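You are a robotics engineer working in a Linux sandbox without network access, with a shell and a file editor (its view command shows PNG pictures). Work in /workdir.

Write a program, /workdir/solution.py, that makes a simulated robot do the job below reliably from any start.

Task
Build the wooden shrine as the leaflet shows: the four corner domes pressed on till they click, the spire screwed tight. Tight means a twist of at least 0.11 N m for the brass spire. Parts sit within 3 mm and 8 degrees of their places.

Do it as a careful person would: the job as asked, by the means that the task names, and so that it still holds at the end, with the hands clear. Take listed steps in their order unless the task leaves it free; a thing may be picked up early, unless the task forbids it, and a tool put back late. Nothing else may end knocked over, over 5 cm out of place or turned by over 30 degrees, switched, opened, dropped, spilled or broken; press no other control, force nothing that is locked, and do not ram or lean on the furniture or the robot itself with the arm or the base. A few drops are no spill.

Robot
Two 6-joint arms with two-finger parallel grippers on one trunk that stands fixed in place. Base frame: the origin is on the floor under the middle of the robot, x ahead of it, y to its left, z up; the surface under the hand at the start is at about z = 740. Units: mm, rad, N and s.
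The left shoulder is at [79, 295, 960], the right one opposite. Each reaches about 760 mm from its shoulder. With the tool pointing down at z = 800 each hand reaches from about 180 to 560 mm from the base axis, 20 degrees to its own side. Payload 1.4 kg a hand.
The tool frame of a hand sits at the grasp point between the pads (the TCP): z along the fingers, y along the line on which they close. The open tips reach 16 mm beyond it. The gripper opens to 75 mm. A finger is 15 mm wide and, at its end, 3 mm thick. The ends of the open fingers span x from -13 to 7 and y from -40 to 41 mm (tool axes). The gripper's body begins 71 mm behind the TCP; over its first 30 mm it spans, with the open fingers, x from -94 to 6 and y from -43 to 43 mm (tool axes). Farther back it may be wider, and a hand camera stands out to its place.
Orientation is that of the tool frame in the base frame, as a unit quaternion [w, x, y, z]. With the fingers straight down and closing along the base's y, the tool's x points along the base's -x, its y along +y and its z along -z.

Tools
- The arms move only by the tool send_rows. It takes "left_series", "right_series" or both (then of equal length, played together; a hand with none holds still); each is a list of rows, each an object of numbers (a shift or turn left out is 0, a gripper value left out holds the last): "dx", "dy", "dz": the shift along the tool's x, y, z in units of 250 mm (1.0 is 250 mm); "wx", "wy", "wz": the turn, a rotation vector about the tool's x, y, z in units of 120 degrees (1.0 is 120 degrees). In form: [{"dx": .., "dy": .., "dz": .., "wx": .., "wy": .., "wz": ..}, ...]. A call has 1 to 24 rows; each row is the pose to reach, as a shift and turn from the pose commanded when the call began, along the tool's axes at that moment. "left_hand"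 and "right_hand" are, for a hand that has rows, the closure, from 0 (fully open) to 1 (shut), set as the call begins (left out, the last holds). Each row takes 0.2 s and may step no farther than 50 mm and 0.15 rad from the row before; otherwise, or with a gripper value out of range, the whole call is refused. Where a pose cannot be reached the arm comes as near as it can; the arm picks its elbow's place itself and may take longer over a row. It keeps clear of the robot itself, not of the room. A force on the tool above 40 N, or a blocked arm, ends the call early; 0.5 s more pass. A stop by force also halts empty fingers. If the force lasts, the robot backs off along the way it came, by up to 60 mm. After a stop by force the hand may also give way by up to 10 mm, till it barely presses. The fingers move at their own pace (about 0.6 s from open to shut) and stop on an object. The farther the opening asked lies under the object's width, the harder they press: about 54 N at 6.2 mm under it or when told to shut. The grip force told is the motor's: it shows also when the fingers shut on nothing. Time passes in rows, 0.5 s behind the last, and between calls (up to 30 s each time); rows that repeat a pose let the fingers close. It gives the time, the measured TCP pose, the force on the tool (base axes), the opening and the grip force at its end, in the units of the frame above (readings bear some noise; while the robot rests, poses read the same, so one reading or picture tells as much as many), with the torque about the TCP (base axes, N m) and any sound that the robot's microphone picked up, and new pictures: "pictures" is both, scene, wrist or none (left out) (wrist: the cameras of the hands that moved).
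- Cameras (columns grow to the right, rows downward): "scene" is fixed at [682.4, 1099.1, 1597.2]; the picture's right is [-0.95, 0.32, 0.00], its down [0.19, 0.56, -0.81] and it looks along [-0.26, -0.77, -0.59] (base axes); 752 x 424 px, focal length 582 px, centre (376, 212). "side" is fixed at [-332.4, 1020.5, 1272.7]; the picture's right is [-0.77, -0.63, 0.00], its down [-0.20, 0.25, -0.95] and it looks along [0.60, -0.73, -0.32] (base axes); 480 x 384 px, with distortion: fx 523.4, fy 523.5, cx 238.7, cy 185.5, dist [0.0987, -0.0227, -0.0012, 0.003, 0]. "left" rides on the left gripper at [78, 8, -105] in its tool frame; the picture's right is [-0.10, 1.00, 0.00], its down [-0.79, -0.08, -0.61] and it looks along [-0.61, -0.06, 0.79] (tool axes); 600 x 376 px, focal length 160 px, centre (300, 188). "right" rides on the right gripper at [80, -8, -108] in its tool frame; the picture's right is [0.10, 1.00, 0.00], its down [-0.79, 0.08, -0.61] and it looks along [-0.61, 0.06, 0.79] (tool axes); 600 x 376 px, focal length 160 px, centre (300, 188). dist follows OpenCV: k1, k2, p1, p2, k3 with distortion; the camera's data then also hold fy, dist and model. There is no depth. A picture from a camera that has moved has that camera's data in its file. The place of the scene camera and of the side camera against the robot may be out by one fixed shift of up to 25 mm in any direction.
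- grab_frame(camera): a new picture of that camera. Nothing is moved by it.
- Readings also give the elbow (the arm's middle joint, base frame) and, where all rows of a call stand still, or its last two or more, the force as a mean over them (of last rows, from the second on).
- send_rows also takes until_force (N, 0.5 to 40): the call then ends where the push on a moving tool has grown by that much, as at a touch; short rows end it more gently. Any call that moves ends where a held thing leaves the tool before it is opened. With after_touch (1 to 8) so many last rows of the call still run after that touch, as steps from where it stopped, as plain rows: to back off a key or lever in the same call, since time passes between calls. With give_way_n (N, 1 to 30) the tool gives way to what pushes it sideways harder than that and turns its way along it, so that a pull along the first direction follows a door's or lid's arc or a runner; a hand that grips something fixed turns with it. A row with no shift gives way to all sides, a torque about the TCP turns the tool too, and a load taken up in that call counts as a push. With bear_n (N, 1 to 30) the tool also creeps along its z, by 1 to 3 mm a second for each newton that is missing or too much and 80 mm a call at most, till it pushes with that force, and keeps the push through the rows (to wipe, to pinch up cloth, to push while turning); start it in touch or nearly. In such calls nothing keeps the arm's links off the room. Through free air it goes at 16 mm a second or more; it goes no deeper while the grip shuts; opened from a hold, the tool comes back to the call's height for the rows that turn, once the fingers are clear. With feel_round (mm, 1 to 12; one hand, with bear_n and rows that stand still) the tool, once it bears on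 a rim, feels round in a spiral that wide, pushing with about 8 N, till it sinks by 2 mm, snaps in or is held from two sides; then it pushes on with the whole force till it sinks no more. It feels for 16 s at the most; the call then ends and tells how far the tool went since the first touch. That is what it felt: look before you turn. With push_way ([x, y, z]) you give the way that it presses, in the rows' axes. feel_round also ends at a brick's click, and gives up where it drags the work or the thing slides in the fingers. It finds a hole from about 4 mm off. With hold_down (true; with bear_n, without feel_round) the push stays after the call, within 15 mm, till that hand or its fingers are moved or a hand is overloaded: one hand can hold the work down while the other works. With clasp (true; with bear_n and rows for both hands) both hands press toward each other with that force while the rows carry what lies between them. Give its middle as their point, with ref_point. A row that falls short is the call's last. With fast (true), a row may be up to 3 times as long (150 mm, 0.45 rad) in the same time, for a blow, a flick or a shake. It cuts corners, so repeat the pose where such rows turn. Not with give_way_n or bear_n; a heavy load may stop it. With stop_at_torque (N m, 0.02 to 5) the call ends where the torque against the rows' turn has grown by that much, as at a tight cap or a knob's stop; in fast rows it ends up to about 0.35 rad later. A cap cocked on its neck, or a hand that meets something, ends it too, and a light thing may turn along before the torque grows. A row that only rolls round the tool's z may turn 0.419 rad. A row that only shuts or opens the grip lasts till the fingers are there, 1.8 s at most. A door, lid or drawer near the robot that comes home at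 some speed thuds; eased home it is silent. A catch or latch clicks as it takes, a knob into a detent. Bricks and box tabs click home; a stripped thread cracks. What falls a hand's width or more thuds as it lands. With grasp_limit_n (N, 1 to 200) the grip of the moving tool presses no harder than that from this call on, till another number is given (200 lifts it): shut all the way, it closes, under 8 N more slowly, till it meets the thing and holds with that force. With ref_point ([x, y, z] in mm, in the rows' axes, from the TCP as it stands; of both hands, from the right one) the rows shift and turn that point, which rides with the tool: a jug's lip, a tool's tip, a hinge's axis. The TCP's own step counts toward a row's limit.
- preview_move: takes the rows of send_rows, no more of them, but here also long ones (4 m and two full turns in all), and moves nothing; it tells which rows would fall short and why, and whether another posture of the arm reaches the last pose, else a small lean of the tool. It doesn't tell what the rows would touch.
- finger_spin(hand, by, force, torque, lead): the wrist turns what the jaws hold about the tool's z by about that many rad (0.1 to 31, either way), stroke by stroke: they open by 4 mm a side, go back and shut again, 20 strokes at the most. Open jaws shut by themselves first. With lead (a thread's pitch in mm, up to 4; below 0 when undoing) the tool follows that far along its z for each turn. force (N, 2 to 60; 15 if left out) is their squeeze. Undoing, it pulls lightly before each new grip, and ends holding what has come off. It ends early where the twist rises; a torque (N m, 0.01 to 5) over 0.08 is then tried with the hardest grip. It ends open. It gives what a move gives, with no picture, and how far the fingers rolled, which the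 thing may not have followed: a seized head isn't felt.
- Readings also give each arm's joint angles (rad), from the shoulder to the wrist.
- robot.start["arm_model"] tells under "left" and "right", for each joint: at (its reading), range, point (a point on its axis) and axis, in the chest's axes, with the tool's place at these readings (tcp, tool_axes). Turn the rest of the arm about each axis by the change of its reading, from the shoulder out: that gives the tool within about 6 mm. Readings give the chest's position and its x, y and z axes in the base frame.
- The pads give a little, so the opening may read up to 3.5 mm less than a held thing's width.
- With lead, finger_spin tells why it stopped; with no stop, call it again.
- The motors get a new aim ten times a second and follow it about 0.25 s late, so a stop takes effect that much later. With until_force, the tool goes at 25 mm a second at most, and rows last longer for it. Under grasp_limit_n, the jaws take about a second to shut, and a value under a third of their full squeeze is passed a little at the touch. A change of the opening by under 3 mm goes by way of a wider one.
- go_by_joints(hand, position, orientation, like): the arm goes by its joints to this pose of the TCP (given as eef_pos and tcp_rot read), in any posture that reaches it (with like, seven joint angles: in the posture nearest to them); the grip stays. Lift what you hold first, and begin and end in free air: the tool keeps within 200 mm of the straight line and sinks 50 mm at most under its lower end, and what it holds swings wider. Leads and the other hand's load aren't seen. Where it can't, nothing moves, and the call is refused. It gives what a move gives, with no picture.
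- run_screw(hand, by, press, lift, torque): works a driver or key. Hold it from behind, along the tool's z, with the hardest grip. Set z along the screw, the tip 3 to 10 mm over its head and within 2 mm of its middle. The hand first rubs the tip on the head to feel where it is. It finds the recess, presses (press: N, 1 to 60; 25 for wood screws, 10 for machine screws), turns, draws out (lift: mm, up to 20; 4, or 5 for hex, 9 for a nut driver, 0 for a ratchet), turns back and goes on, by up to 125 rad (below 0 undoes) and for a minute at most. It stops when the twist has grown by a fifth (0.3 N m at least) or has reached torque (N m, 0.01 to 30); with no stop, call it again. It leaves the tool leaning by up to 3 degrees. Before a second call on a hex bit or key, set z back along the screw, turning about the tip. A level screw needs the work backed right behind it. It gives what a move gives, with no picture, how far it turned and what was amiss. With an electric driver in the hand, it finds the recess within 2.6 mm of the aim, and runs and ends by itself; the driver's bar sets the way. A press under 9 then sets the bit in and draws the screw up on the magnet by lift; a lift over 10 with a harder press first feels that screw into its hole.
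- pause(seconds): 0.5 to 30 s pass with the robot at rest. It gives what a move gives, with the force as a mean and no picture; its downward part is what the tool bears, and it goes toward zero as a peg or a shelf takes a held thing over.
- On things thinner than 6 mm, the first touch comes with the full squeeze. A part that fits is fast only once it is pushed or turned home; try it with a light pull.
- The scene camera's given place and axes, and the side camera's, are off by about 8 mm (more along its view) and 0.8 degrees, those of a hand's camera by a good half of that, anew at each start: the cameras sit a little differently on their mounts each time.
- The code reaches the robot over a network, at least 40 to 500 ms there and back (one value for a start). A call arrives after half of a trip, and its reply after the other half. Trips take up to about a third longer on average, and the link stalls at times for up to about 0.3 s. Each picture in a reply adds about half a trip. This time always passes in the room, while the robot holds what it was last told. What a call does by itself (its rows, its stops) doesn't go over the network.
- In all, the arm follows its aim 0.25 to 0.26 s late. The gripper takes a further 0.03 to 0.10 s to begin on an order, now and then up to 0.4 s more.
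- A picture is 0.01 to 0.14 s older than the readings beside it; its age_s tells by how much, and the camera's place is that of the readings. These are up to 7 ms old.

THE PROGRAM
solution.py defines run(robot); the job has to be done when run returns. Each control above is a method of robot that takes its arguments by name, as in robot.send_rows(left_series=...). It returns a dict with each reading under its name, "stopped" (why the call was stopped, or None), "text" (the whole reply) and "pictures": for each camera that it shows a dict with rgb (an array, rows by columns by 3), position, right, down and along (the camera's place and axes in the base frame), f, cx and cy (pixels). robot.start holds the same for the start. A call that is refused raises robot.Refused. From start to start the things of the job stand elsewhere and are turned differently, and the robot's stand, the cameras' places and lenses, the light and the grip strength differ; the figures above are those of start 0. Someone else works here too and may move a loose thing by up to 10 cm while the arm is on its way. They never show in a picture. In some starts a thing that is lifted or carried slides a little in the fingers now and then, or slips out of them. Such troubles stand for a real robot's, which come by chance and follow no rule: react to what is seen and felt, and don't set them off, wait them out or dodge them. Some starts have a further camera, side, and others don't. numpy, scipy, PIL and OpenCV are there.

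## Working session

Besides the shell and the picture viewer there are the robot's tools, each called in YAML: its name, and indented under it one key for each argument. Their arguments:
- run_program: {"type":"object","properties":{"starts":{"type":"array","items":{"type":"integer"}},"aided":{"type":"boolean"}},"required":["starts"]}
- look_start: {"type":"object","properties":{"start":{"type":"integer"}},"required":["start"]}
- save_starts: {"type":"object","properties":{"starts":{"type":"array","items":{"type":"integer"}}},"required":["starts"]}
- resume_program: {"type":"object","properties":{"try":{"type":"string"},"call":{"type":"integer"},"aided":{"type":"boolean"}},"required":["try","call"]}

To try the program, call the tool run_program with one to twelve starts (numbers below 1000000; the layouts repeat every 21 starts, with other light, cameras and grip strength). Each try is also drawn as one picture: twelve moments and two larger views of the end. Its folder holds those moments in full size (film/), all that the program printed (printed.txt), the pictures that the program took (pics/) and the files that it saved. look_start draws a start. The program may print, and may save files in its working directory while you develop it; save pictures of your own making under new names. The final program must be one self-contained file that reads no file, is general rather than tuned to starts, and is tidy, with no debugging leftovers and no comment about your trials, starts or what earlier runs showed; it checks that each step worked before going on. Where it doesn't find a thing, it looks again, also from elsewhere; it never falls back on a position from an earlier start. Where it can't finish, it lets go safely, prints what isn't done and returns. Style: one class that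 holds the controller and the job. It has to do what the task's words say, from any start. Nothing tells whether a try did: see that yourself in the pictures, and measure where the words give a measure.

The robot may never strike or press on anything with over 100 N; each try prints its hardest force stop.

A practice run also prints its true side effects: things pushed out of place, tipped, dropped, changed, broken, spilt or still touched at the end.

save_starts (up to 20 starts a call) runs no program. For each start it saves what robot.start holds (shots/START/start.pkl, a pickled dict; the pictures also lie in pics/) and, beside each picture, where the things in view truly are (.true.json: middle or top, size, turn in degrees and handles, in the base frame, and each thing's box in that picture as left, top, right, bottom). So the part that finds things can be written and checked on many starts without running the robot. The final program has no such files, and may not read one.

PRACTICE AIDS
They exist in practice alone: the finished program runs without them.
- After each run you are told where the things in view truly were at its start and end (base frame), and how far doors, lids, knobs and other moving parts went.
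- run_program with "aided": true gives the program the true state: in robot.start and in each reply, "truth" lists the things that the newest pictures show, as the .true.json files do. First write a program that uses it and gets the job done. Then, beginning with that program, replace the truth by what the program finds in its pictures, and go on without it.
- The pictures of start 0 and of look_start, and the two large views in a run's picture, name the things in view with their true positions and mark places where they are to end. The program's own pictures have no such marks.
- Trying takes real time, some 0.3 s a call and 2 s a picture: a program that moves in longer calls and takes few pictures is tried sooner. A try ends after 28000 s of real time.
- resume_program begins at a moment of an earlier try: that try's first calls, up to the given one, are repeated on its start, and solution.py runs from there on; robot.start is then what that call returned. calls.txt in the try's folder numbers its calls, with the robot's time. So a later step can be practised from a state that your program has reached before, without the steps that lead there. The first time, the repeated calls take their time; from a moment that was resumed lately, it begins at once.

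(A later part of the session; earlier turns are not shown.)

View /workdir/v/a.png

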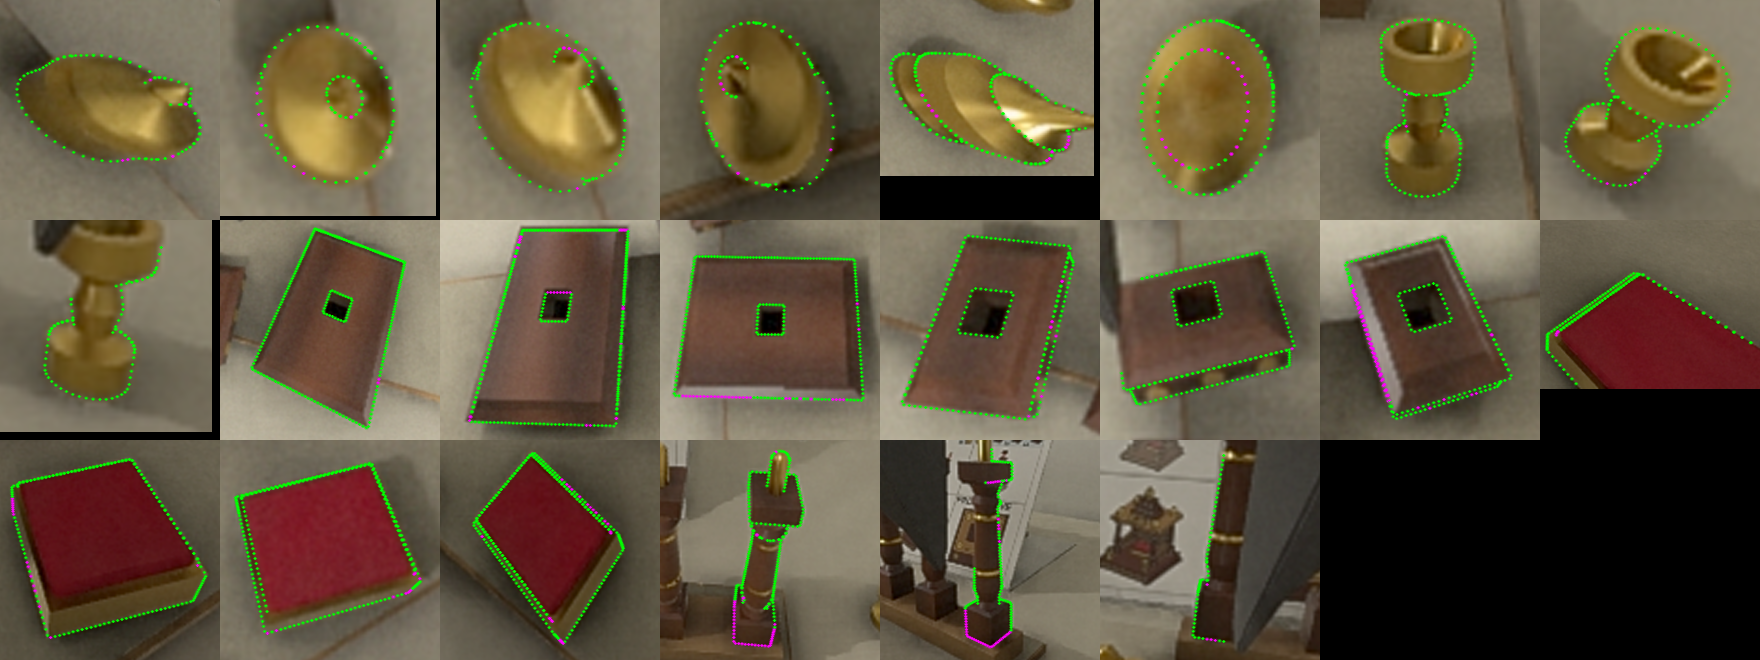

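```bash
cd /workdir && ls && ls dev runs && cat dev/kin.py dev/probe.py dev/exp.py
```

```text
dev
lst.py
lst2.py
mont.py
pics
runs
shots
solution.py
start0
tri.py
v
dev:
X0.pkl
__pycache__
an1.py
an2.py
boot.py
cal1.py
cal2.pkl
cal2.py
cal3.py
cal4.py
cal5.py
cal6.py
cal_007_start0.pkl
cal_007_start1.pkl
cal_007_start12.pkl
exp.py
geo.py
gfit.py
held.py
kin.py
leaf.py
pics0.pkl
pics1.pkl
probe.py
show.py
side.py
tmp.py

runs:
003_start3
004_start0
005_start0
006_start0
007_start0
007_start1
007_start12
008_start0
009_start0
010_start0
import numpy as np, math
from scipy.spatial.transform import Rotation as Rot
DOWN=np.diag([-1.,1,-1])
def q2R(q): return Rot.from_quat([q[1],q[2],q[3],q[0]]).as_matrix()
def rv(R): return Rot.from_matrix(R).as_rotvec()
def ex(w): return Rot.from_rotvec(w).as_matrix()
def Rx(a): c,s=math.cos(a),math.sin(a); return np.array([[1,0,0],[0,c,-s],[0,s,c]])
def Ry(a): c,s=math.cos(a),math.sin(a); return np.array([[c,0,s],[0,1,0],[-s,0,c]])
def Rz(a): c,s=math.cos(a),math.sin(a); return np.array([[c,-s,0],[s,c,0],[0,0,1]])
SIDE={'left':1,'right':-1}
LO=np.array([-2.5,-1.535,0.035-np.pi/2,-1.535-np.pi/2,-1.535,-2.059]);HI=np.array([2.5,2.059,3.054-np.pi/2,1.5358-np.pi/2,1.535,2.059])
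def canon(h,j):
    s=SIDE[h]; return np.array([-s*j[0],j[1],j[3]-np.pi/2,j[4]-np.pi/2,s*(j[5]-np.pi/2),s*j[6]])
OFF=[np.array(v,float) for v in([0,0,0],[20,0,0],[0,0,264],[245,0,60],[0,0,-74],[0,0,0])]
AX=[2,1,1,1,0,2]
def fk(h,q,full=False):
    p=np.array([60.,300*SIDE[h],960]);R=np.eye(3);P=[];A=[]
    for o,a,v in zip(OFF,AX,q):
        p=p+R@o;P.append(p);A.append(R[:,a]);R=R@(Rx,Ry,Rz)[a](v)
    p=p+R@np.array([-44,0,-166.3])
    if full: return p,R@DOWN,np.array(P),np.array(A)
    return p,R@DOWN
L2=math.hypot(245,60);B2=math.atan2(245,60)
def ik(h,p,R):
    W=p+R@np.array([-44,0,-166.3])-np.array([60.,300*SIDE[h],960])
    q1=math.atan2(W[1],W[0]);M=Rz(-q1)@R@DOWN
    q5=math.asin(np.clip(-M[1,2],-1,1));ph=math.atan2(M[0,2],M[2,2]);q6=math.atan2(M[1,0],M[1,1])
    r=math.hypot(W[0],W[1])-20+74*math.sin(ph);z=W[2]+74*math.cos(ph)
    c=(r*r+z*z-264**2-L2**2)/(2*264*L2)
    if abs(c)>1:return None
    e=math.acos(c);q2=math.atan2(r,z)-math.atan2(L2*math.sin(e),264+L2*c);q3=e-B2
    return np.array([q1,q2,q3,ph-q2-q3,q5,q6])
def margin(h,p,R):
    q=ik(h,np.array(p,float),R)
    if q is None:return -1
    return min((q-LO).min(),(HI-q).min(),q[2]+B2-.1)
def ori(yaw=0,pitch=0,roll=0):
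    return Rz(np.radians(yaw))@Ry(-np.radians(pitch))@Rx(np.radians(roll))@DOWN
from kin import *
import pickle,time
np.set_printoptions(precision=2,suppress=True,linewidth=160)
class Probe:
    def __init__(s,robot):
        s.r=robot;s.last=robot.start;s.log=[dict(tag='start',reply=robot.start)]
        s.cmd={h:s.meas(h) for h in SIDE}
    def meas(s,h): return np.array(s.last[h+'_eef_pos']),q2R(s.last[h+'_tcp_rot'])
    def rows(s,h,poses,tag='',pic=None,grip=None,**k):
        p0,R0=s.cmd[h]
        rows=[dict(zip(['dx','dy','dz','wx','wy','wz'],map(float,np.r_[R0.T@(p-p0)/250,rv(R0.T@R)/np.radians(120)]))) for p,R in poses]
        a={h+'_series':rows}
        if pic:a['pictures']=pic
        if grip is not None:a[h+'_hand']=float(1-grip/75)
        t=time.time()
        s.last=r=s.r.send_rows(**a,**k)
        s.cmd[h]=poses[-1]
        s.log.append(dict(tag=tag,h=h,cmd=poses[-1],reply=r,real=time.time()-t))
        if r['stopped']:
            print(tag,'STOP',r['stopped']);s.cmd[h]=s.meas(h)
        return r
    def move(s,h,p,R,step=40,hold=0,**k):
        p=np.array(p,float);p0,R0=s.cmd[h]
        m=margin(h,p,R)
        if m<0: print('unreachable',h,p,k.get('tag'),m);return None
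        w=rv(R0.T@R)
        n=int(max(1,np.ceil(np.linalg.norm(p-p0)/step),np.ceil(np.linalg.norm(w)/.14)))
        poses=[(p0+(p-p0)*(i+1)/n,R0@ex(w*(i+1)/n)) for i in range(n)]+[(p,R)]*hold
        while len(poses)>24:
            s.rows(h,poses[:20]);poses=poses[20:]
        return s.rows(h,poses,**k)
    def save(s): pickle.dump(s.log,open('log.pkl','wb'))
from probe import *
from cal5 import cols,grav,pose,inv,unit
KS=['off','base','baser','sfr','g','sg','link','tilt']
X=pickle.load(open('/workdir/dev/X0.pkl','rb'))
np.set_printoptions(precision=1,suppress=True,linewidth=160)
def true(h,Tt):
    q=ik(h,Tt[:3,3],Tt[:3,:3]);r=dict(h=h,C=Tt,q=q,g=grav(h,q),qc=q,qp=None)
    d=cols(r,KS)[0][:,6:]@X[h][6:];return Tt@pose(d[:3],ex(d[3:]))
def toread(h,T):
    A=T.copy()
    for k in range(4):A=A@inv(true(h,A))@T
    return A
class Exp(Probe):
    def now(s,h):return true(h,pose(*s.meas(h)))
    def go(s,h,p,R,say=None,**k):
        A=toread(h,pose(p,R));r=s.move(h,A[:3,3],A[:3,:3],**k)
        if say:s.say(h,say,p)
        return r
    def say(s,h,t,p=(0,0,0)):
        r=s.last;std=('clock','left_','right_','chest','pictures','truth','left joints','right joints')
        print(len(s.log)-1,t,s.now(h)[:3,3]-p,'F',r[h+'_contact_force'],'o',r[h+'_opening'],'t',r['clock'],*[l for l in r['text'].split('\n') if not l.startswith(std)])
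    def shift(s,h,d,**k):
        return s.move(h,s.cmd[h][0]+d,s.cmd[h][1],**k)
    def servo(s,h,p,R,n=3,**k):
        s.go(h,p,R,**k)
        for i in range(n):
            e=np.array(p)-s.now(h)[:3,3]
            if np.abs(e).max()<.7:break
            s.shift(h,e*.8)
    def grip(s,h,w,**k):return s.rows(h,[s.cmd[h]]*4,grip=w,**k)
    def pic(s,h,tag=''):return s.rows(h,[s.cmd[h]],pic='wrist',tag=tag)
```

```bash
cd /workdir && cat dev/geo.py dev/cal1.py
```

```text
from kin import *
import cv2
from types import SimpleNamespace as Rec
def unit(v): return v/np.maximum(np.linalg.norm(v,axis=-1,keepdims=True),1e-9)
def pose(p=(0,0,0),R=np.eye(3)):
    T=np.eye(4);T[:3,:3]=R;T[:3,3]=p;return T
def inv(T): return pose(-T[:3,:3].T@T[:3,3],T[:3,:3].T)
def app(T,P): return P@T[:3,:3].T+T[:3,3]
def rect(z,a,b,x=0,y=0): return np.array([[x+a,y+b,z],[x-a,y+b,z],[x-a,y-b,z],[x+a,y-b,z]],float)
def circle(z,r,x=0,y=0,n=20):
    t=np.arange(n)*2*np.pi/n;r=r*1.004
    return np.c_[x+r*np.cos(t),y+r*np.sin(t),np.full(n,z)]
def stack(mat,*rings): return [(mat,a,b) for a,b in zip(rings,rings[1:]) if np.linalg.norm(a.mean(0)-b.mean(0))>.01]
def box(mat,z0,z1,a,b,x=0,y=0): return stack(mat,rect(z0,a,b,x,y),rect(z1,a,b,x,y))
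def lathe(mat,prof,x=0,y=0): return stack(mat,*[circle(z,r,x,y) for z,r in prof])
GROUND,DARK,LIGHT,BRASS,RED,HAND,HOLE=range(7)
def shape(solids,holes=(),gap=2.5):
    rows=[];bodies=[]
    def edge(a,b,n1,n2,mat,k):
        L=np.linalg.norm(b-a)
        if L<.8:return
        n=max(1,int(L/gap+.37))
        for t in (np.arange(n)+.5)/n: rows.append(np.r_[a+(b-a)*t,(b-a)/L,n1,n2,mat,k,L/n])
    for k,(mat,a,b) in enumerate(solids):
        c=np.r_[a,b].mean(0);a2=np.roll(a,-1,0);b2=np.roll(b,-1,0)
        N=unit(np.cross(b2-a,b-a2));N*=np.sign(((a-c)*N).sum(1))[:,None]
        up=unit(np.cross(a[1]-a[0],a[2]-a[1]));up*=np.sign(up@(c-a[0]))
        bodies.append((np.r_[np.c_[N,(N*a).sum(1)],[np.r_[-up,-up@a[0]],np.r_[up,up@b[0]]]],c,np.linalg.norm(np.r_[a,b]-c,axis=1).max(),mat,np.r_[a,b]))
        for i in range(len(a)):
            edge(a[i],a2[i],N[i],-up,mat,k);edge(b[i],b2[i],N[i],up,mat,k);edge(a[i],b[i],N[i],N[i-1],mat,k)
    for k,ring in enumerate(holes):
        for a,b in zip(ring,np.roll(ring,-1,0)):
            edge(a,b,np.array([0,0,1.]),unit(np.cross(b-a,[0,0,1.])),HOLE,-1-k)
    E=np.array(rows);m=max(len(b[0]) for b in bodies)
    planes=np.array([np.r_[b[0],np.repeat(b[0][:1],m-len(b[0]),0)] for b in bodies])
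    V=np.concatenate([b[4] for b in bodies]);c=(V.min(0)+V.max(0))/2
    return Rec(P=E[:,:3],T=E[:,3:6],N1=E[:,6:9],N2=E[:,9:12],mat=E[:,12].astype(int),k=E[:,13].astype(int),len=E[:,14],planes=planes,
        centres=np.array([b[1] for b in bodies]),radii=np.array([b[2] for b in bodies]),mats=np.array([b[3] for b in bodies]),hulls=[b[4] for b in bodies],centre=c,radius=np.linalg.norm(V-c,axis=1).max())
def cast(S,o,D):
    """distance along unit rays D from o to shape S, and the material met"""
    t=np.full(len(D),np.inf);mat=np.zeros(len(D),int)
    C=S.centres-o;al=D@C.T
    i,k=np.nonzero(((C*C).sum(1)-al*al<S.radii**2)&(al>-S.radii))
    if not len(i):return t,mat
    pl=S.planes[k];den=np.einsum('nmi,ni->nm',pl[...,:3],D[i]);den[np.abs(den)<1e-9]=1e-9
    s=(S.planes[...,3]-S.planes[...,:3]@o)[k]/den
    t0=np.where(den<0,s,-np.inf).max(1);t1=np.where(den>0,s,np.inf).min(1)
    ok=np.nonzero((t0<t1)&(t0>0))[0];ok=ok[np.argsort(-t0[ok])]
    t[i[ok]]=t0[ok];mat[i[ok]]=S.mats[k[ok]]
    return t,mat
def project(Q,K):
    x=Q[...,:2]/Q[...,2:];r2=(x*x).sum(-1,keepdims=True)
    return x*(1+K[3]*r2)*K[0]+K[1:3]
def outline(S,T,others,K,size,pad=1.5):
    """visible edge samples of shape S at pose T (camera frame). others: list of (shape,T)"""
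    o=inv(T)[:3,3];v=unit(S.P-o)
    a=(v*S.N1).sum(1);b=(v*S.N2).sum(1);hole=S.mat==HOLE
    i=np.nonzero(np.where(hole,a<-.2,a*b<0))[0]
    Q=app(T,S.P[i]);ok=Q[:,2]>20;i=i[ok];Q=Q[ok];uv=project(Q,K)
    ok=(uv>3).all(1)&(uv<np.array(size)-4).all(1);i=i[ok];Q=Q[ok];uv=uv[ok]
    n3=unit(np.cross(v[i],S.T[i]));out=np.where(hole[i,None],S.N2[i],S.N1[i]+S.N2[i])
    n3=(n3*np.sign((n3*out).sum(1))[:,None])@T[:3,:3].T
    n=unit(n3[:,:2]);d=np.linalg.norm(Q,axis=1);hole=hole[i]
    ray=lambda s:unit(np.c_[Q[:,:2]/Q[:,2:]+n*s/K[0],np.ones(len(Q))])
    D=np.r_[ray(.1),ray(pad),ray(-pad)]
    t,mat=cast(S,o,D@T[:3,:3]);own=t.reshape(3,-1).copy();t2=np.full(len(D),np.inf)
    for S2,T2 in others:
        tt,mm=cast(S2,inv(T2)[:3,3],D@T2[:3,:3]);mat=np.where(tt<t,mm,mat);t=np.minimum(t,tt);t2=np.minimum(t2,tt)
    ok=(own[0]>d+np.where(hole,-2,1.0))&(t2.reshape(3,-1).min(0)>d-6)&(t2.reshape(3,-1)[0]>d-1)&(hole|(own[1]>d))
    Tc=S.T[i]@T[:3,:3].T;plen=np.linalg.norm(project(Q+Tc*S.len[i,None],K)-uv,axis=1)
    return Rec(i=i[ok],Q=Q[ok],uv=uv[ok],n=n[ok],mat=S.mat[i][ok],behind=mat.reshape(3,-1)[1][ok],plen=plen[ok])
def profiles(img,E,r,step=.5):
    s=np.arange(-r,r+.01,step);tg=E.n[:,::-1]*[1,-1];acc=0
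    for k in(-.8,0,.8):
        X=(E.uv[:,None]+s[None,:,None]*E.n[:,None]+k*tg[:,None]).astype('f')
        acc=acc+cv2.remap(img,X[...,0],X[...,1],cv2.INTER_CUBIC,borderMode=cv2.BORDER_REPLICATE)
    return s,acc/3
def draw(rgb,Es,sc=3,crop=None,flip=True):
    im=cv2.resize((255*(rgb/255.)**.75).astype('uint8')[...,::-1],None,fx=sc,fy=sc,interpolation=cv2.INTER_CUBIC)
    for E in Es:
        for j,(u,v) in enumerate(E.uv):
            c=(0,255,0) if not hasattr(E,'w') or E.w[j]>.05 else (255,0,255)
            cv2.circle(im,(int(((u+.5)*sc-.5)*16),int(((v+.5)*sc-.5)*16)),14,c,-1,cv2.LINE_AA,4)
    if crop is not None:l,t,r,b=[max(0,int(c*sc)) for c in crop];im=im[t:b,l:r]
    return np.ascontiguousarray(im[::-1,::-1]) if flip else im
def sheet(outs,cols,path='/workdir/v/a.png'):
    H=max(o.shape[0] for o in outs);W=max(o.shape[1] for o in outs)
    outs=[np.pad(o,((0,H-o.shape[0]),(0,W-o.shape[1]),(0,0))) for o in outs]
    while len(outs)%cols:outs.append(outs[0]*0)
    cv2.imwrite(path,np.vstack([np.hstack(outs[i:i+cols]) for i in range(0,len(outs),cols)]))
from geo import *
import pickle,sys
np.set_printoptions(precision=2,suppress=True,linewidth=170)
G0=dict(ta=84,tb=81,la=89,lb=87,lz0=8,lz1=12,sb=63,sf=-33,sy=58,ss=6.6,bl=45.5,bw=3.4,rl=33.5,ex=17,ea=20.5,eb=25.5,lx=-67,ly=58,lr=9.3,rt=12,hr=4.4,cx=-55,cw=2.9,cl=29.4,pw=6,ph=70,ra=67,rb=78)
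def models(g):
    g=Rec(**g);mx=(g.sb+g.sf)/2;hx=(g.sb-g.sf)/2
    pl=shape(box(DARK,g.lz1,34,g.ta,g.tb)+box(DARK,g.lz0,g.lz1,g.la,g.lb),
      [rect(34,g.ss,g.ss,x,y) for x in(g.sb,g.sf) for y in(g.sy,-g.sy)]+[rect(34,g.bw,g.bl,g.sb)]+[rect(34,g.rl,g.bw,mx,y) for y in(g.sy,-g.sy)]+[rect(34,g.ea,g.eb,g.ex)]+[circle(34,g.lr,g.lx,y) for y in(g.ly,-g.ly)])
    rf=shape(box(LIGHT,0,g.rt,g.ra,g.rb)+box(DARK,g.rt,g.ph,g.pw,g.pw),[circle(g.rt,g.hr,x,y,12) for x in(hx,-hx) for y in(g.sy,-g.sy)]+[rect(g.rt,g.cw,g.cl,g.cx)])
    return pl,rf
FING=shape(sum([stack(HAND,rect(20,14,6,-3,s*39),rect(-75,55,24,-44,s*48)) for s in(1,-1)],[])+box(HAND,-160,-60,55,55,-44))
def features(rgb):
    f=rgb.astype('f')+6
    L=np.log(cv2.GaussianBlur(f,(0,0),.6))
    return np.dstack([f,np.clip((L[...,0]-L[...,1]-.04)/.22,0,1)])
def peaks(img,E,r,coarse):
    s,p=profiles(img,E,r+2.5)
    d=p[:,2:]-p[:,:-2];mean=(p[:,2:,:3]+p[:,:-2,:3]).mean(2)/2
    g=np.linalg.norm(d[...,:3],axis=2);s=s[1:-1];hole=(E.mat==HOLE)[:,None]
    g=np.where(hole,np.maximum(d[...,:3].sum(2),0)/1.73,g)
    red=p[:,1:-1,3];a,b,c=g[:,3:-5],g[:,4:-4],g[:,5:-3]
    ins=red[:,:-8];out=red[:,8:]
    pl=np.where(hole,1,np.where((E.behind==GROUND)[:,None],np.clip((ins-out)*2,0,1),.5))
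    st=np.where((b>=a)&(b>c),np.tanh(b/(mean[:,4:-4]*.2+5))**2*pl,0)
    pos=s[4:-4]+.5*.5*(a-c)/np.minimum(a-2*b+c,-1e-6)*(st>0)
    return pos,st
def jac(E,K):
    x=E.Q[:,:2]/E.Q[:,2:];g=np.c_[E.n,-(E.n*x).sum(1)]*K[0]/E.Q[:,2:]
    return g
def fitcam(img,C,tool,objs,K,radii=(24,10,4,2.5),sig=(12,.05)):
    for r in radii:
        Ci=inv(C);Es=[];J=[];PS=[];ST=[]
        for S,T in objs:
            E=outline(S,Ci@T,[(S2,Ci@T2) for S2,T2 in objs if T2 is not T]+[(FING,tool)],K,(600,376));Es.append(E)
            if not len(E.i):continue
            pos,st=peaks(img,E,r,r>5);g=jac(E,K);J.append(np.c_[-g,np.cross(g,E.Q)]);PS.append(pos);ST.append(st*np.minimum(E.plen/2,1)[:,None]*np.where((E.mat==HOLE)&(r>12),0,1)[:,None])
        J=np.concatenate(J);pos=np.concatenate(PS);st=np.concatenate(ST);x=np.zeros(6);n=np.arange(len(J))
        for sg in np.geomspace(r*.7,max(r*.12,.45),8):
            d=J@x;sc=st/(1+((pos-d[:,None])/sg)**2)**2;k=sc.argmax(1);w=sc[n,k];y=pos[n,k]
            H=J.T@(J*w[:,None])/sg**2;x=np.linalg.solve(H+np.diag(np.repeat(sig,3)**-2.),J.T@(w*y)/sg**2)
        C=C@pose(x[:3],ex(x[3:]))
    o=0
    for E in Es: m=len(E.i);E.w=w[o:o+m];E.hit=E.uv+E.n*y[o:o+m,None];o+=m
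    return C,Es,H
if __name__=='__main__':
  for run in sys.argv[1:]:
    log=pickle.load(open(f'../runs/{run}/log.pkl','rb'));tr={t['name']:t['centre'] for t in log[0]['reply']['truth']}
    pl,rf=models(G0);objs=[(pl,pose(tr['shrine plinth'][:2]+[749])),(rf,pose(tr['shrine roof'][:2]+[749]))]
    res=[];outs=[];corr={h:np.eye(4) for h in SIDE}
    for i,e in enumerate(log):
        if e['tag']!='cal':continue
        h=e['h'];r=e['reply'];p=r['pictures'][h];K=np.array([p['f'],p['cx']-.5,p['cy']-.5,0])
        C0=pose(p['position'],Rot.from_matrix(np.c_[p['right'],p['down'],p['along']]).as_matrix());Tt=pose(r[h+'_eef_pos'],q2R(r[h+'_tcp_rot']))
        C,Es,H=fitcam(features(p['rgb']),C0@corr[h],inv(C0)@Tt,objs,K,(24,16,8,4,2.5))
        sc=sum(E.w.sum() for E in Es)/sum(np.minimum(E.plen/2,1).sum() for E in Es)
        if sc>.3:corr[h]=inv(C0)@C
        res.append(dict(i=i,h=h,C=C,C0=C0,Tt=Tt,Es=Es,K=K,sc=sc,q=canon(h,r[h+'_joint angles']),qc=ik(h,*e['cmd']),qp=ik(h,*log[i-1]['cmd']) if log[i-1].get('h')==h else None,F=r[h+'_contact_force']+r[h+'_torque'],objs=[T for S,T in objs]))
        if len(res)%23==1:outs.append(draw(p['rgb'],Es,1.5,(0,0,600,260)))
    print(run,np.round([r['sc'] for r in res],2))
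    pickle.dump(res,open(f'cal_{run}.pkl','wb'))
  sheet(outs,2)
```

View /workdir/start0/pics/000_scene.png

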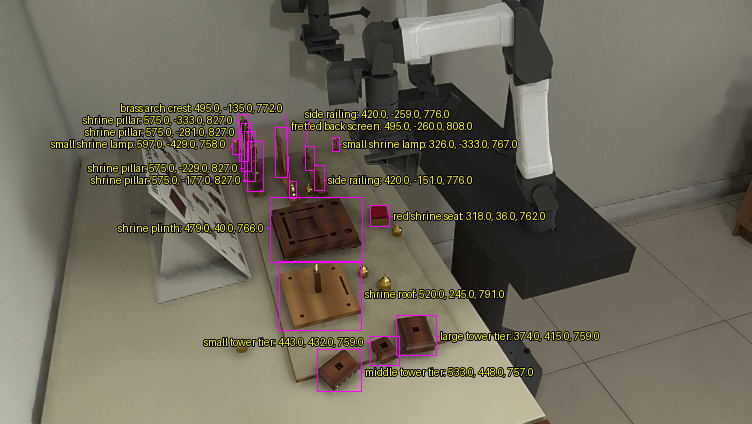

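```bash
cd /workdir && cat dev/cal5.py dev/cal6.py; cat dev/gfit.py | head -80; cat lst2.py
```

```text
from cal4 import *
def sk(v):return np.array([[0,-v[2],v[1]],[v[2],0,-v[0]],[-v[1],v[0],0]])
def cols(r,ks):
    p,R,P,A=fk(r['h'],r['q'],True);C=r['C'];Rc=C[:3,:3];c=C[:3,3]
    J=np.c_[np.cross(A,c-P)@Rc,A@Rc].T;out=[];pr=[];nm=[]
    Rs=[np.eye(3)]
    for a,v in zip(AX,r['q']):Rs.append(Rs[-1]@(Rx,Ry,Rz)[a](v))
    def add(M,s,n):out.append(M);pr.extend([s]*M.shape[1]);nm.extend([n]*M.shape[1])
    tr=lambda Rr:np.r_[Rc.T@Rr,0*Rr]
    ro=lambda Rr,pt:np.r_[-Rc.T@sk(c-pt)@Rr,Rc.T@Rr]/57.3
    add(np.eye(6)[:,:3],8,'X');add(np.eye(6)[:,3:]/57.3,.6,'Xr')
    for k in ks:
        if k=='base':add(tr(np.eye(3)),10,k)
        elif k=='baser':add(ro(np.eye(3)[:,:2],P[0]),1,k)
        elif k=='link':
            for i in(1,2,3,4,5):add(tr(Rs[i]),2,k)
        elif k=='tilt':
            for i in(1,2,3,4,5):add(ro(Rs[i],P[i]),1,k)
        elif k=='tcpr':add(ro(np.eye(3),p),3,k)
        else:add(J*feats(r,[k])[0]/57.3,3 if k=='off' else 1,k)
    return np.hstack(out),np.array(pr),np.array(nm)
def fit2(D,ks):
    L=[np.linalg.cholesky(np.linalg.inv(np.linalg.inv(r['H'])+np.diag(np.repeat([.1,.0005],3)**2))).T for r in D]
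    M=[cols(r,ks) for r in D];pr,nm=M[0][1:];E=[inv(r['C'])@r['C0'] for r in D];y=[-np.r_[e[:3,3],rv(e[:3,:3])] for e in E]
    y=[np.r_[v[:3]+.5*np.cross(v[3:],v[:3]),v[3:]] for v in y];w=np.ones(len(D))
    for it in range(4):
        A=np.concatenate([k*l@m[0] for k,l,m in zip(w,L,M)]);b=np.concatenate([k*l@v for k,l,v in zip(w,L,y)])
        H=A.T@A+np.diag(pr**-2.);x=np.linalg.solve(H,A.T@b);e=np.array([v-m[0]@x for v,m in zip(y,M)]);z=np.array([l@v for l,v in zip(L,e)]);w=1/np.sqrt(1+(z*z).mean(1)/9)
    return x,nm,e,np.sqrt(np.median((z*z).mean(1)))
if __name__=='__main__':
  for ks in(['off'],['off','base'],['off','base','baser'],['off','base','tcpr'],['off','link'],['off','tilt'],['off','base','g'],['off','base','sfr'],['off','base','sfr','g'],['off','base','sfr','g','sg'],['off','base','sfr','g','sg','q'],['off','base','baser','sfr','g','sg','link','tilt'],['off','base','baser','sfr','g','sg','fr','s','c','s2','c2','link','tilt']):
    o=[fit2([r for r in data if r['cam']==c],ks) for c in sorted(Ks)]
    print(ks,np.array([a[3] for a in o]),np.median(np.abs(np.concatenate([a[2] for a in o])),0)*1.48*np.repeat([1,57.3],3))
  for c in sorted(Ks):
    x,nm,e,chi=fit2([r for r in data if r['cam']==c],['off','base','baser','sfr','g','sg'])
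    print(c,*[f'{n}{x[nm==n]}' for n in dict.fromkeys(nm)])
from cal5 import *
KS=['off','base','baser','sfr','g','sg','link','tilt']
def calibrated(run,calrun='007_start0'):
    X={h:fit2([r for r in data if r['cam']==(calrun,h)],KS)[0] for h in SIDE}
    log=pickle.load(open(f'../runs/{run}/log.pkl','rb'));out={}
    for i,e in enumerate(log):
        if i==0 or not e['reply'].get('pictures'):continue
        h=e['h'];rp=e['reply'];p=rp['pictures'][h]
        C0=pose(p['position'],Rot.from_matrix(np.c_[p['right'],p['down'],p['along']]).as_matrix());Tt=pose(rp[h+'_eef_pos'],q2R(rp[h+'_tcp_rot']))
        q=ik(h,Tt[:3,3],Tt[:3,:3]);r=dict(h=h,C=C0,C0=C0,Tt=Tt,q=q,g=grav(h,q),qc=ik(h,*e['cmd']),qp=ik(h,*log[i-1]['cmd']) if log[i-1].get('h')==h else None)
        for k in range(2):
            d=cols(r,KS)[0]@X[h];d[:3]-=.5*np.cross(d[3:],d[:3]);r['C']=C0@inv(pose(-d[:3],ex(-d[3:])))
        r.update(rgb=p['rgb'],K=Ks[(calrun,h)],opening=rp[h+'_opening'],reply=rp);out[i]=r
    return out
if __name__=='__main__':
    o=calibrated('006_start0');o.update({100+k:v for k,v in calibrated('007_start0').items()});pickle.dump(o,open('pics0.pkl','wb'))
    for c in sorted(Ks):
        x,nm,e,chi=fit2([r for r in data if r['cam']==c],KS)
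        print(c,*[f'{n}{x[nm==n].round(1)}' for n in('off','base','baser','link','tilt')])
from side import *
def prof(g,pre,n):return [(g[f'{pre}z{i}'],g[f'{pre}r{i}']) for i in range(n)]
def setp(g,pre,P):
    for i,(z,r) in enumerate(P):g[f'{pre}z{i}']=z;g[f'{pre}r{i}']=r
    return g
def feat2(rgb):
    f=rgb.astype('f')+6;L=np.log(cv2.GaussianBlur(f,(0,0),.6));a=L[...,0]-L[...,1];b=L[...,2]-L[...,1];a0=np.median(a);b0=np.median(b)
    return np.dstack([f,np.clip(np.maximum((a-a0)/.22,(b0-b)/.5),0,1)])
def gfit(make,g,poses,sig=1.5,maxd=230,show=4,hidden=0):
    g0=dict(g);names=list(g);ng=len(names);poses=[p.copy() for p in poses];N=ng+3*len(poses);views=[]
    S=make(g)
    for k,T in enumerate(poses):
        for i,r in pics.items():
            Q=app(inv(r['C'])@T,S.centre)
            if 40<Q[2] and np.linalg.norm(Q)<maxd and abs(Q[0]/Q[2])<1.6 and -1.1<Q[1]/Q[2]<.25 and r['opening']>70:views.append([k,i,np.zeros(3),feat2(r['rgb'])])
    for it,rad in enumerate((5,4,3,2.5,2,2)):
        S=make(g);dP=np.stack([(make({**g,n:g[n]+1e-6}).P-S.P)/1e-6 for n in names],1)
        H=np.diag(np.r_[np.full(ng,sig**-2),[.1,.1,100]*len(poses)]);b=np.r_[[(g0[n]-g[n])/sig**2 for n in names],np.zeros(N-ng)];Es=[];Xs=[]
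        for k,i,d,img in views:
            r=pics[i];T=pose(d)@inv(r['C'])@poses[k];E=outline(S,T,[(FING,inv(r['C0'])@r['Tt'])],r['K'],(600,376));Es.append(E)
            if len(E.i)<5:Xs.append(None);E.w=np.zeros(len(E.i));continue
            pos,st=peaks(img,E,rad,0);sc=st/(1+(pos/(rad*.4))**2)**2;j=sc.argmax(1);n=np.arange(len(j));y=pos[n,j];w=sc[n,j]*np.minimum(E.plen/2,1)*(S.P[E.i,2]>=hidden);E.w=sc[n,j]
            if E.w.mean()<.25 and it>1:w=w*0
            w=w/.3**2;gg=jac(E,r['K']);go=gg@T[:3,:3];J=np.zeros((len(y),N+3));J[:,:ng]=np.einsum('ni,nki->nk',go,dP[E.i]);J[:,ng+3*k:ng+3*k+3]=np.c_[go[:,:2],np.cross(S.P[E.i],go)[:,2]];J[:,N:]=gg
            h=J.T@(J*w[:,None]);v=J.T@(w*y);h[N:,N:]+=np.eye(3)/.6**2;v[N:]-=d/.6**2
            X=np.linalg.solve(h[N:,N:],np.c_[h[N:,:N],v[N:]]);H+=h[:N,:N]-h[:N,N:]@X[:,:-1];b+=v[:N]-h[:N,N:]@X[:,-1];Xs.append(X)
        x=np.linalg.solve(H,b)
        for vw,X in zip(views,Xs):
            if X is not None:vw[2]+=X[:,-1]-X[:,:-1]@x
        for n,v in zip(names,x):g[n]+=v
        for k in range(len(poses)):u=x[ng+3*k:ng+3*k+3];poses[k]=poses[k]@pose([u[0],u[1],0],Rz(u[2]))
    print(len(views),' '.join(f'{k}={v:.1f}' for k,v in g.items()),[(p[:2,3].round(1).tolist(),round(np.degrees(rv(p[:3,:3]))[2].item(),1)) for p in poses])
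    outs=[]
    for j in np.argsort([-(E.w*E.plen).sum() for E in Es])[:show*2:2]:
        E=Es[j];c=(E.uv.min(0)+E.uv.max(0))/2;s=np.ptp(E.uv,axis=0).max()/2+6;outs.append(draw(pics[views[j][1]]['rgb'],[E],min(110/s,5),(*(c-s),*(c+s))))
    return outs
def tier(g):return shape(box(DARK,0,g['z1'],g['a0'],g['b0'])+stack(DARK,rect(g['z1'],g['a1'],g['b1']),rect(g['z2'],g['a2'],g['b2']),rect(20,g['a3'],g['b3'])),[rect(20,g['h'],g['h'])],1.5)
def tg(a,b):return dict(z1=11,z2=13.5,a0=a-2,b0=b-2,a1=a,b1=b,a2=a-1.5,b2=b-1.5,a3=a-6,b3=b-6,h=6.6)
if __name__=='__main__':
    o=[]
    o+=gfit(lambda g:shape(lathe(BRASS,[(0,g['r0'])]+prof(g,'',6)),gap=1.5),setp({},'',[(9,10.3),(14,11.3),(19,8.5),(23,3),(25,3),(31,.7)]),[pose([414.7,217.4,749]),pose([*tri(B(26,446,203),ray(2,549.5-620/1.6,299.5-193/1.6))[:2]*0+onz(ray(2,549.5-620/1.6,299.5-193/1.6),780)[:2],749]),pose([*onz(B(26,446,203),780)[:2],749])])
    o+=gfit(lambda g:shape(lathe(BRASS,[(0,g['r0'])]+prof(g,'',8)),gap=1.5),setp({},'',[(2,12),(5,8),(9,13),(19,13),(26,7),(28,8.5),(31,4),(42,.6)]),[pose([385.7,271.4,749])])
    o+=gfit(lambda g:shape(lathe(BRASS,[(0,g['r0'])]+prof(g,'',6)),gap=1.5),setp({},'',[(8,9),(11,4),(18,5),(24,4),(29,10.5),(37,10.5)]),[pose([326,-333,749]),pose([597,-429,740])])
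    o+=gfit(tier,tg(28,40),[pose([374,415,749],Rz(np.radians(-8)))])
    o+=gfit(tier,tg(17,24),[pose([443,432,749],Rz(np.radians(9)))])
    o+=gfit(lambda g:shape(box(BRASS,0,g['z'],g['a'],g['b'])+stack(RED,rect(g['z'],g['c'],g['d']),rect(g['z2'],g['c'],g['d']),rect(26,g['e'],g['f'])),gap=1.5),dict(z=20,a=20,b=25,c=18,d=23,z2=24.5,e=17,f=22),[pose([318,36,749],Rz(np.radians(-13)))])
    o+=gfit(lambda g:shape(box(DARK,g['b0'],g['b1'],g['a'],g['a'])+lathe(DARK,[(g['b1'],g['r0'])]+prof(g,'',6)+[(g['c0'],g['cr'])])+box(DARK,g['c0'],g['c1'],g['c'],g['c'])+lathe(BRASS,[(g['c1'],g['p']),(g['pz'],g['p']),(g['pt'],g['p']-1)]),gap=2),setp(dict(b0=13,b1=35,a=11,c0=117,c1=127,c=11,cr=10,p=4,pz=147.5,pt=149),'',[(40,6.5),(50,8.5),(100,6.2),(105,8),(109,6.5),(112,7.5)]),[pose([575,-177,753]),pose([575,-333,753])],hidden=12)
    sheet(o,8)
import json,glob,sys,pickle
ab={'brass arch crest':'crest','fretted back screen':'screen','large tower tier':'L','middle tower tier':'M','small tower tier':'S','red shrine seat':'seat','shrine plinth':'PL','shrine roof':'roof','small shrine lamp':'lamp'}
for s in range(21):
    seen={}
    for f in glob.glob(f'shots/{s}/pics/*.true.json'):
        d=json.load(open(f))
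        for t in d['things']:
            t=dict(t);t.pop('box',None)
            seen[json.dumps(t)]=t
    st=pickle.load(open(f'shots/{s}/start.pkl','rb'))
    o=[]
    for t in sorted(seen.values(),key=lambda t:t['name']):
        if t['name'] in('shrine pillar','side railing','brass arch crest'): continue
        c=t['centre']
        o.append(f"{ab.get(t['name'],t['name'])}({c[0]:.0f},{c[1]:.0f},{t['foot_top_z'][0]:.0f} y{t['yaw']:.0f}"+(f" t{t['tilt']}" if t['tilt'] else '')+")")
    print(s,' '.join(o), 'cam',st['pictures']['scene']['position'].round(), list(st['pictures']), st['pictures']['left']['f'])
```

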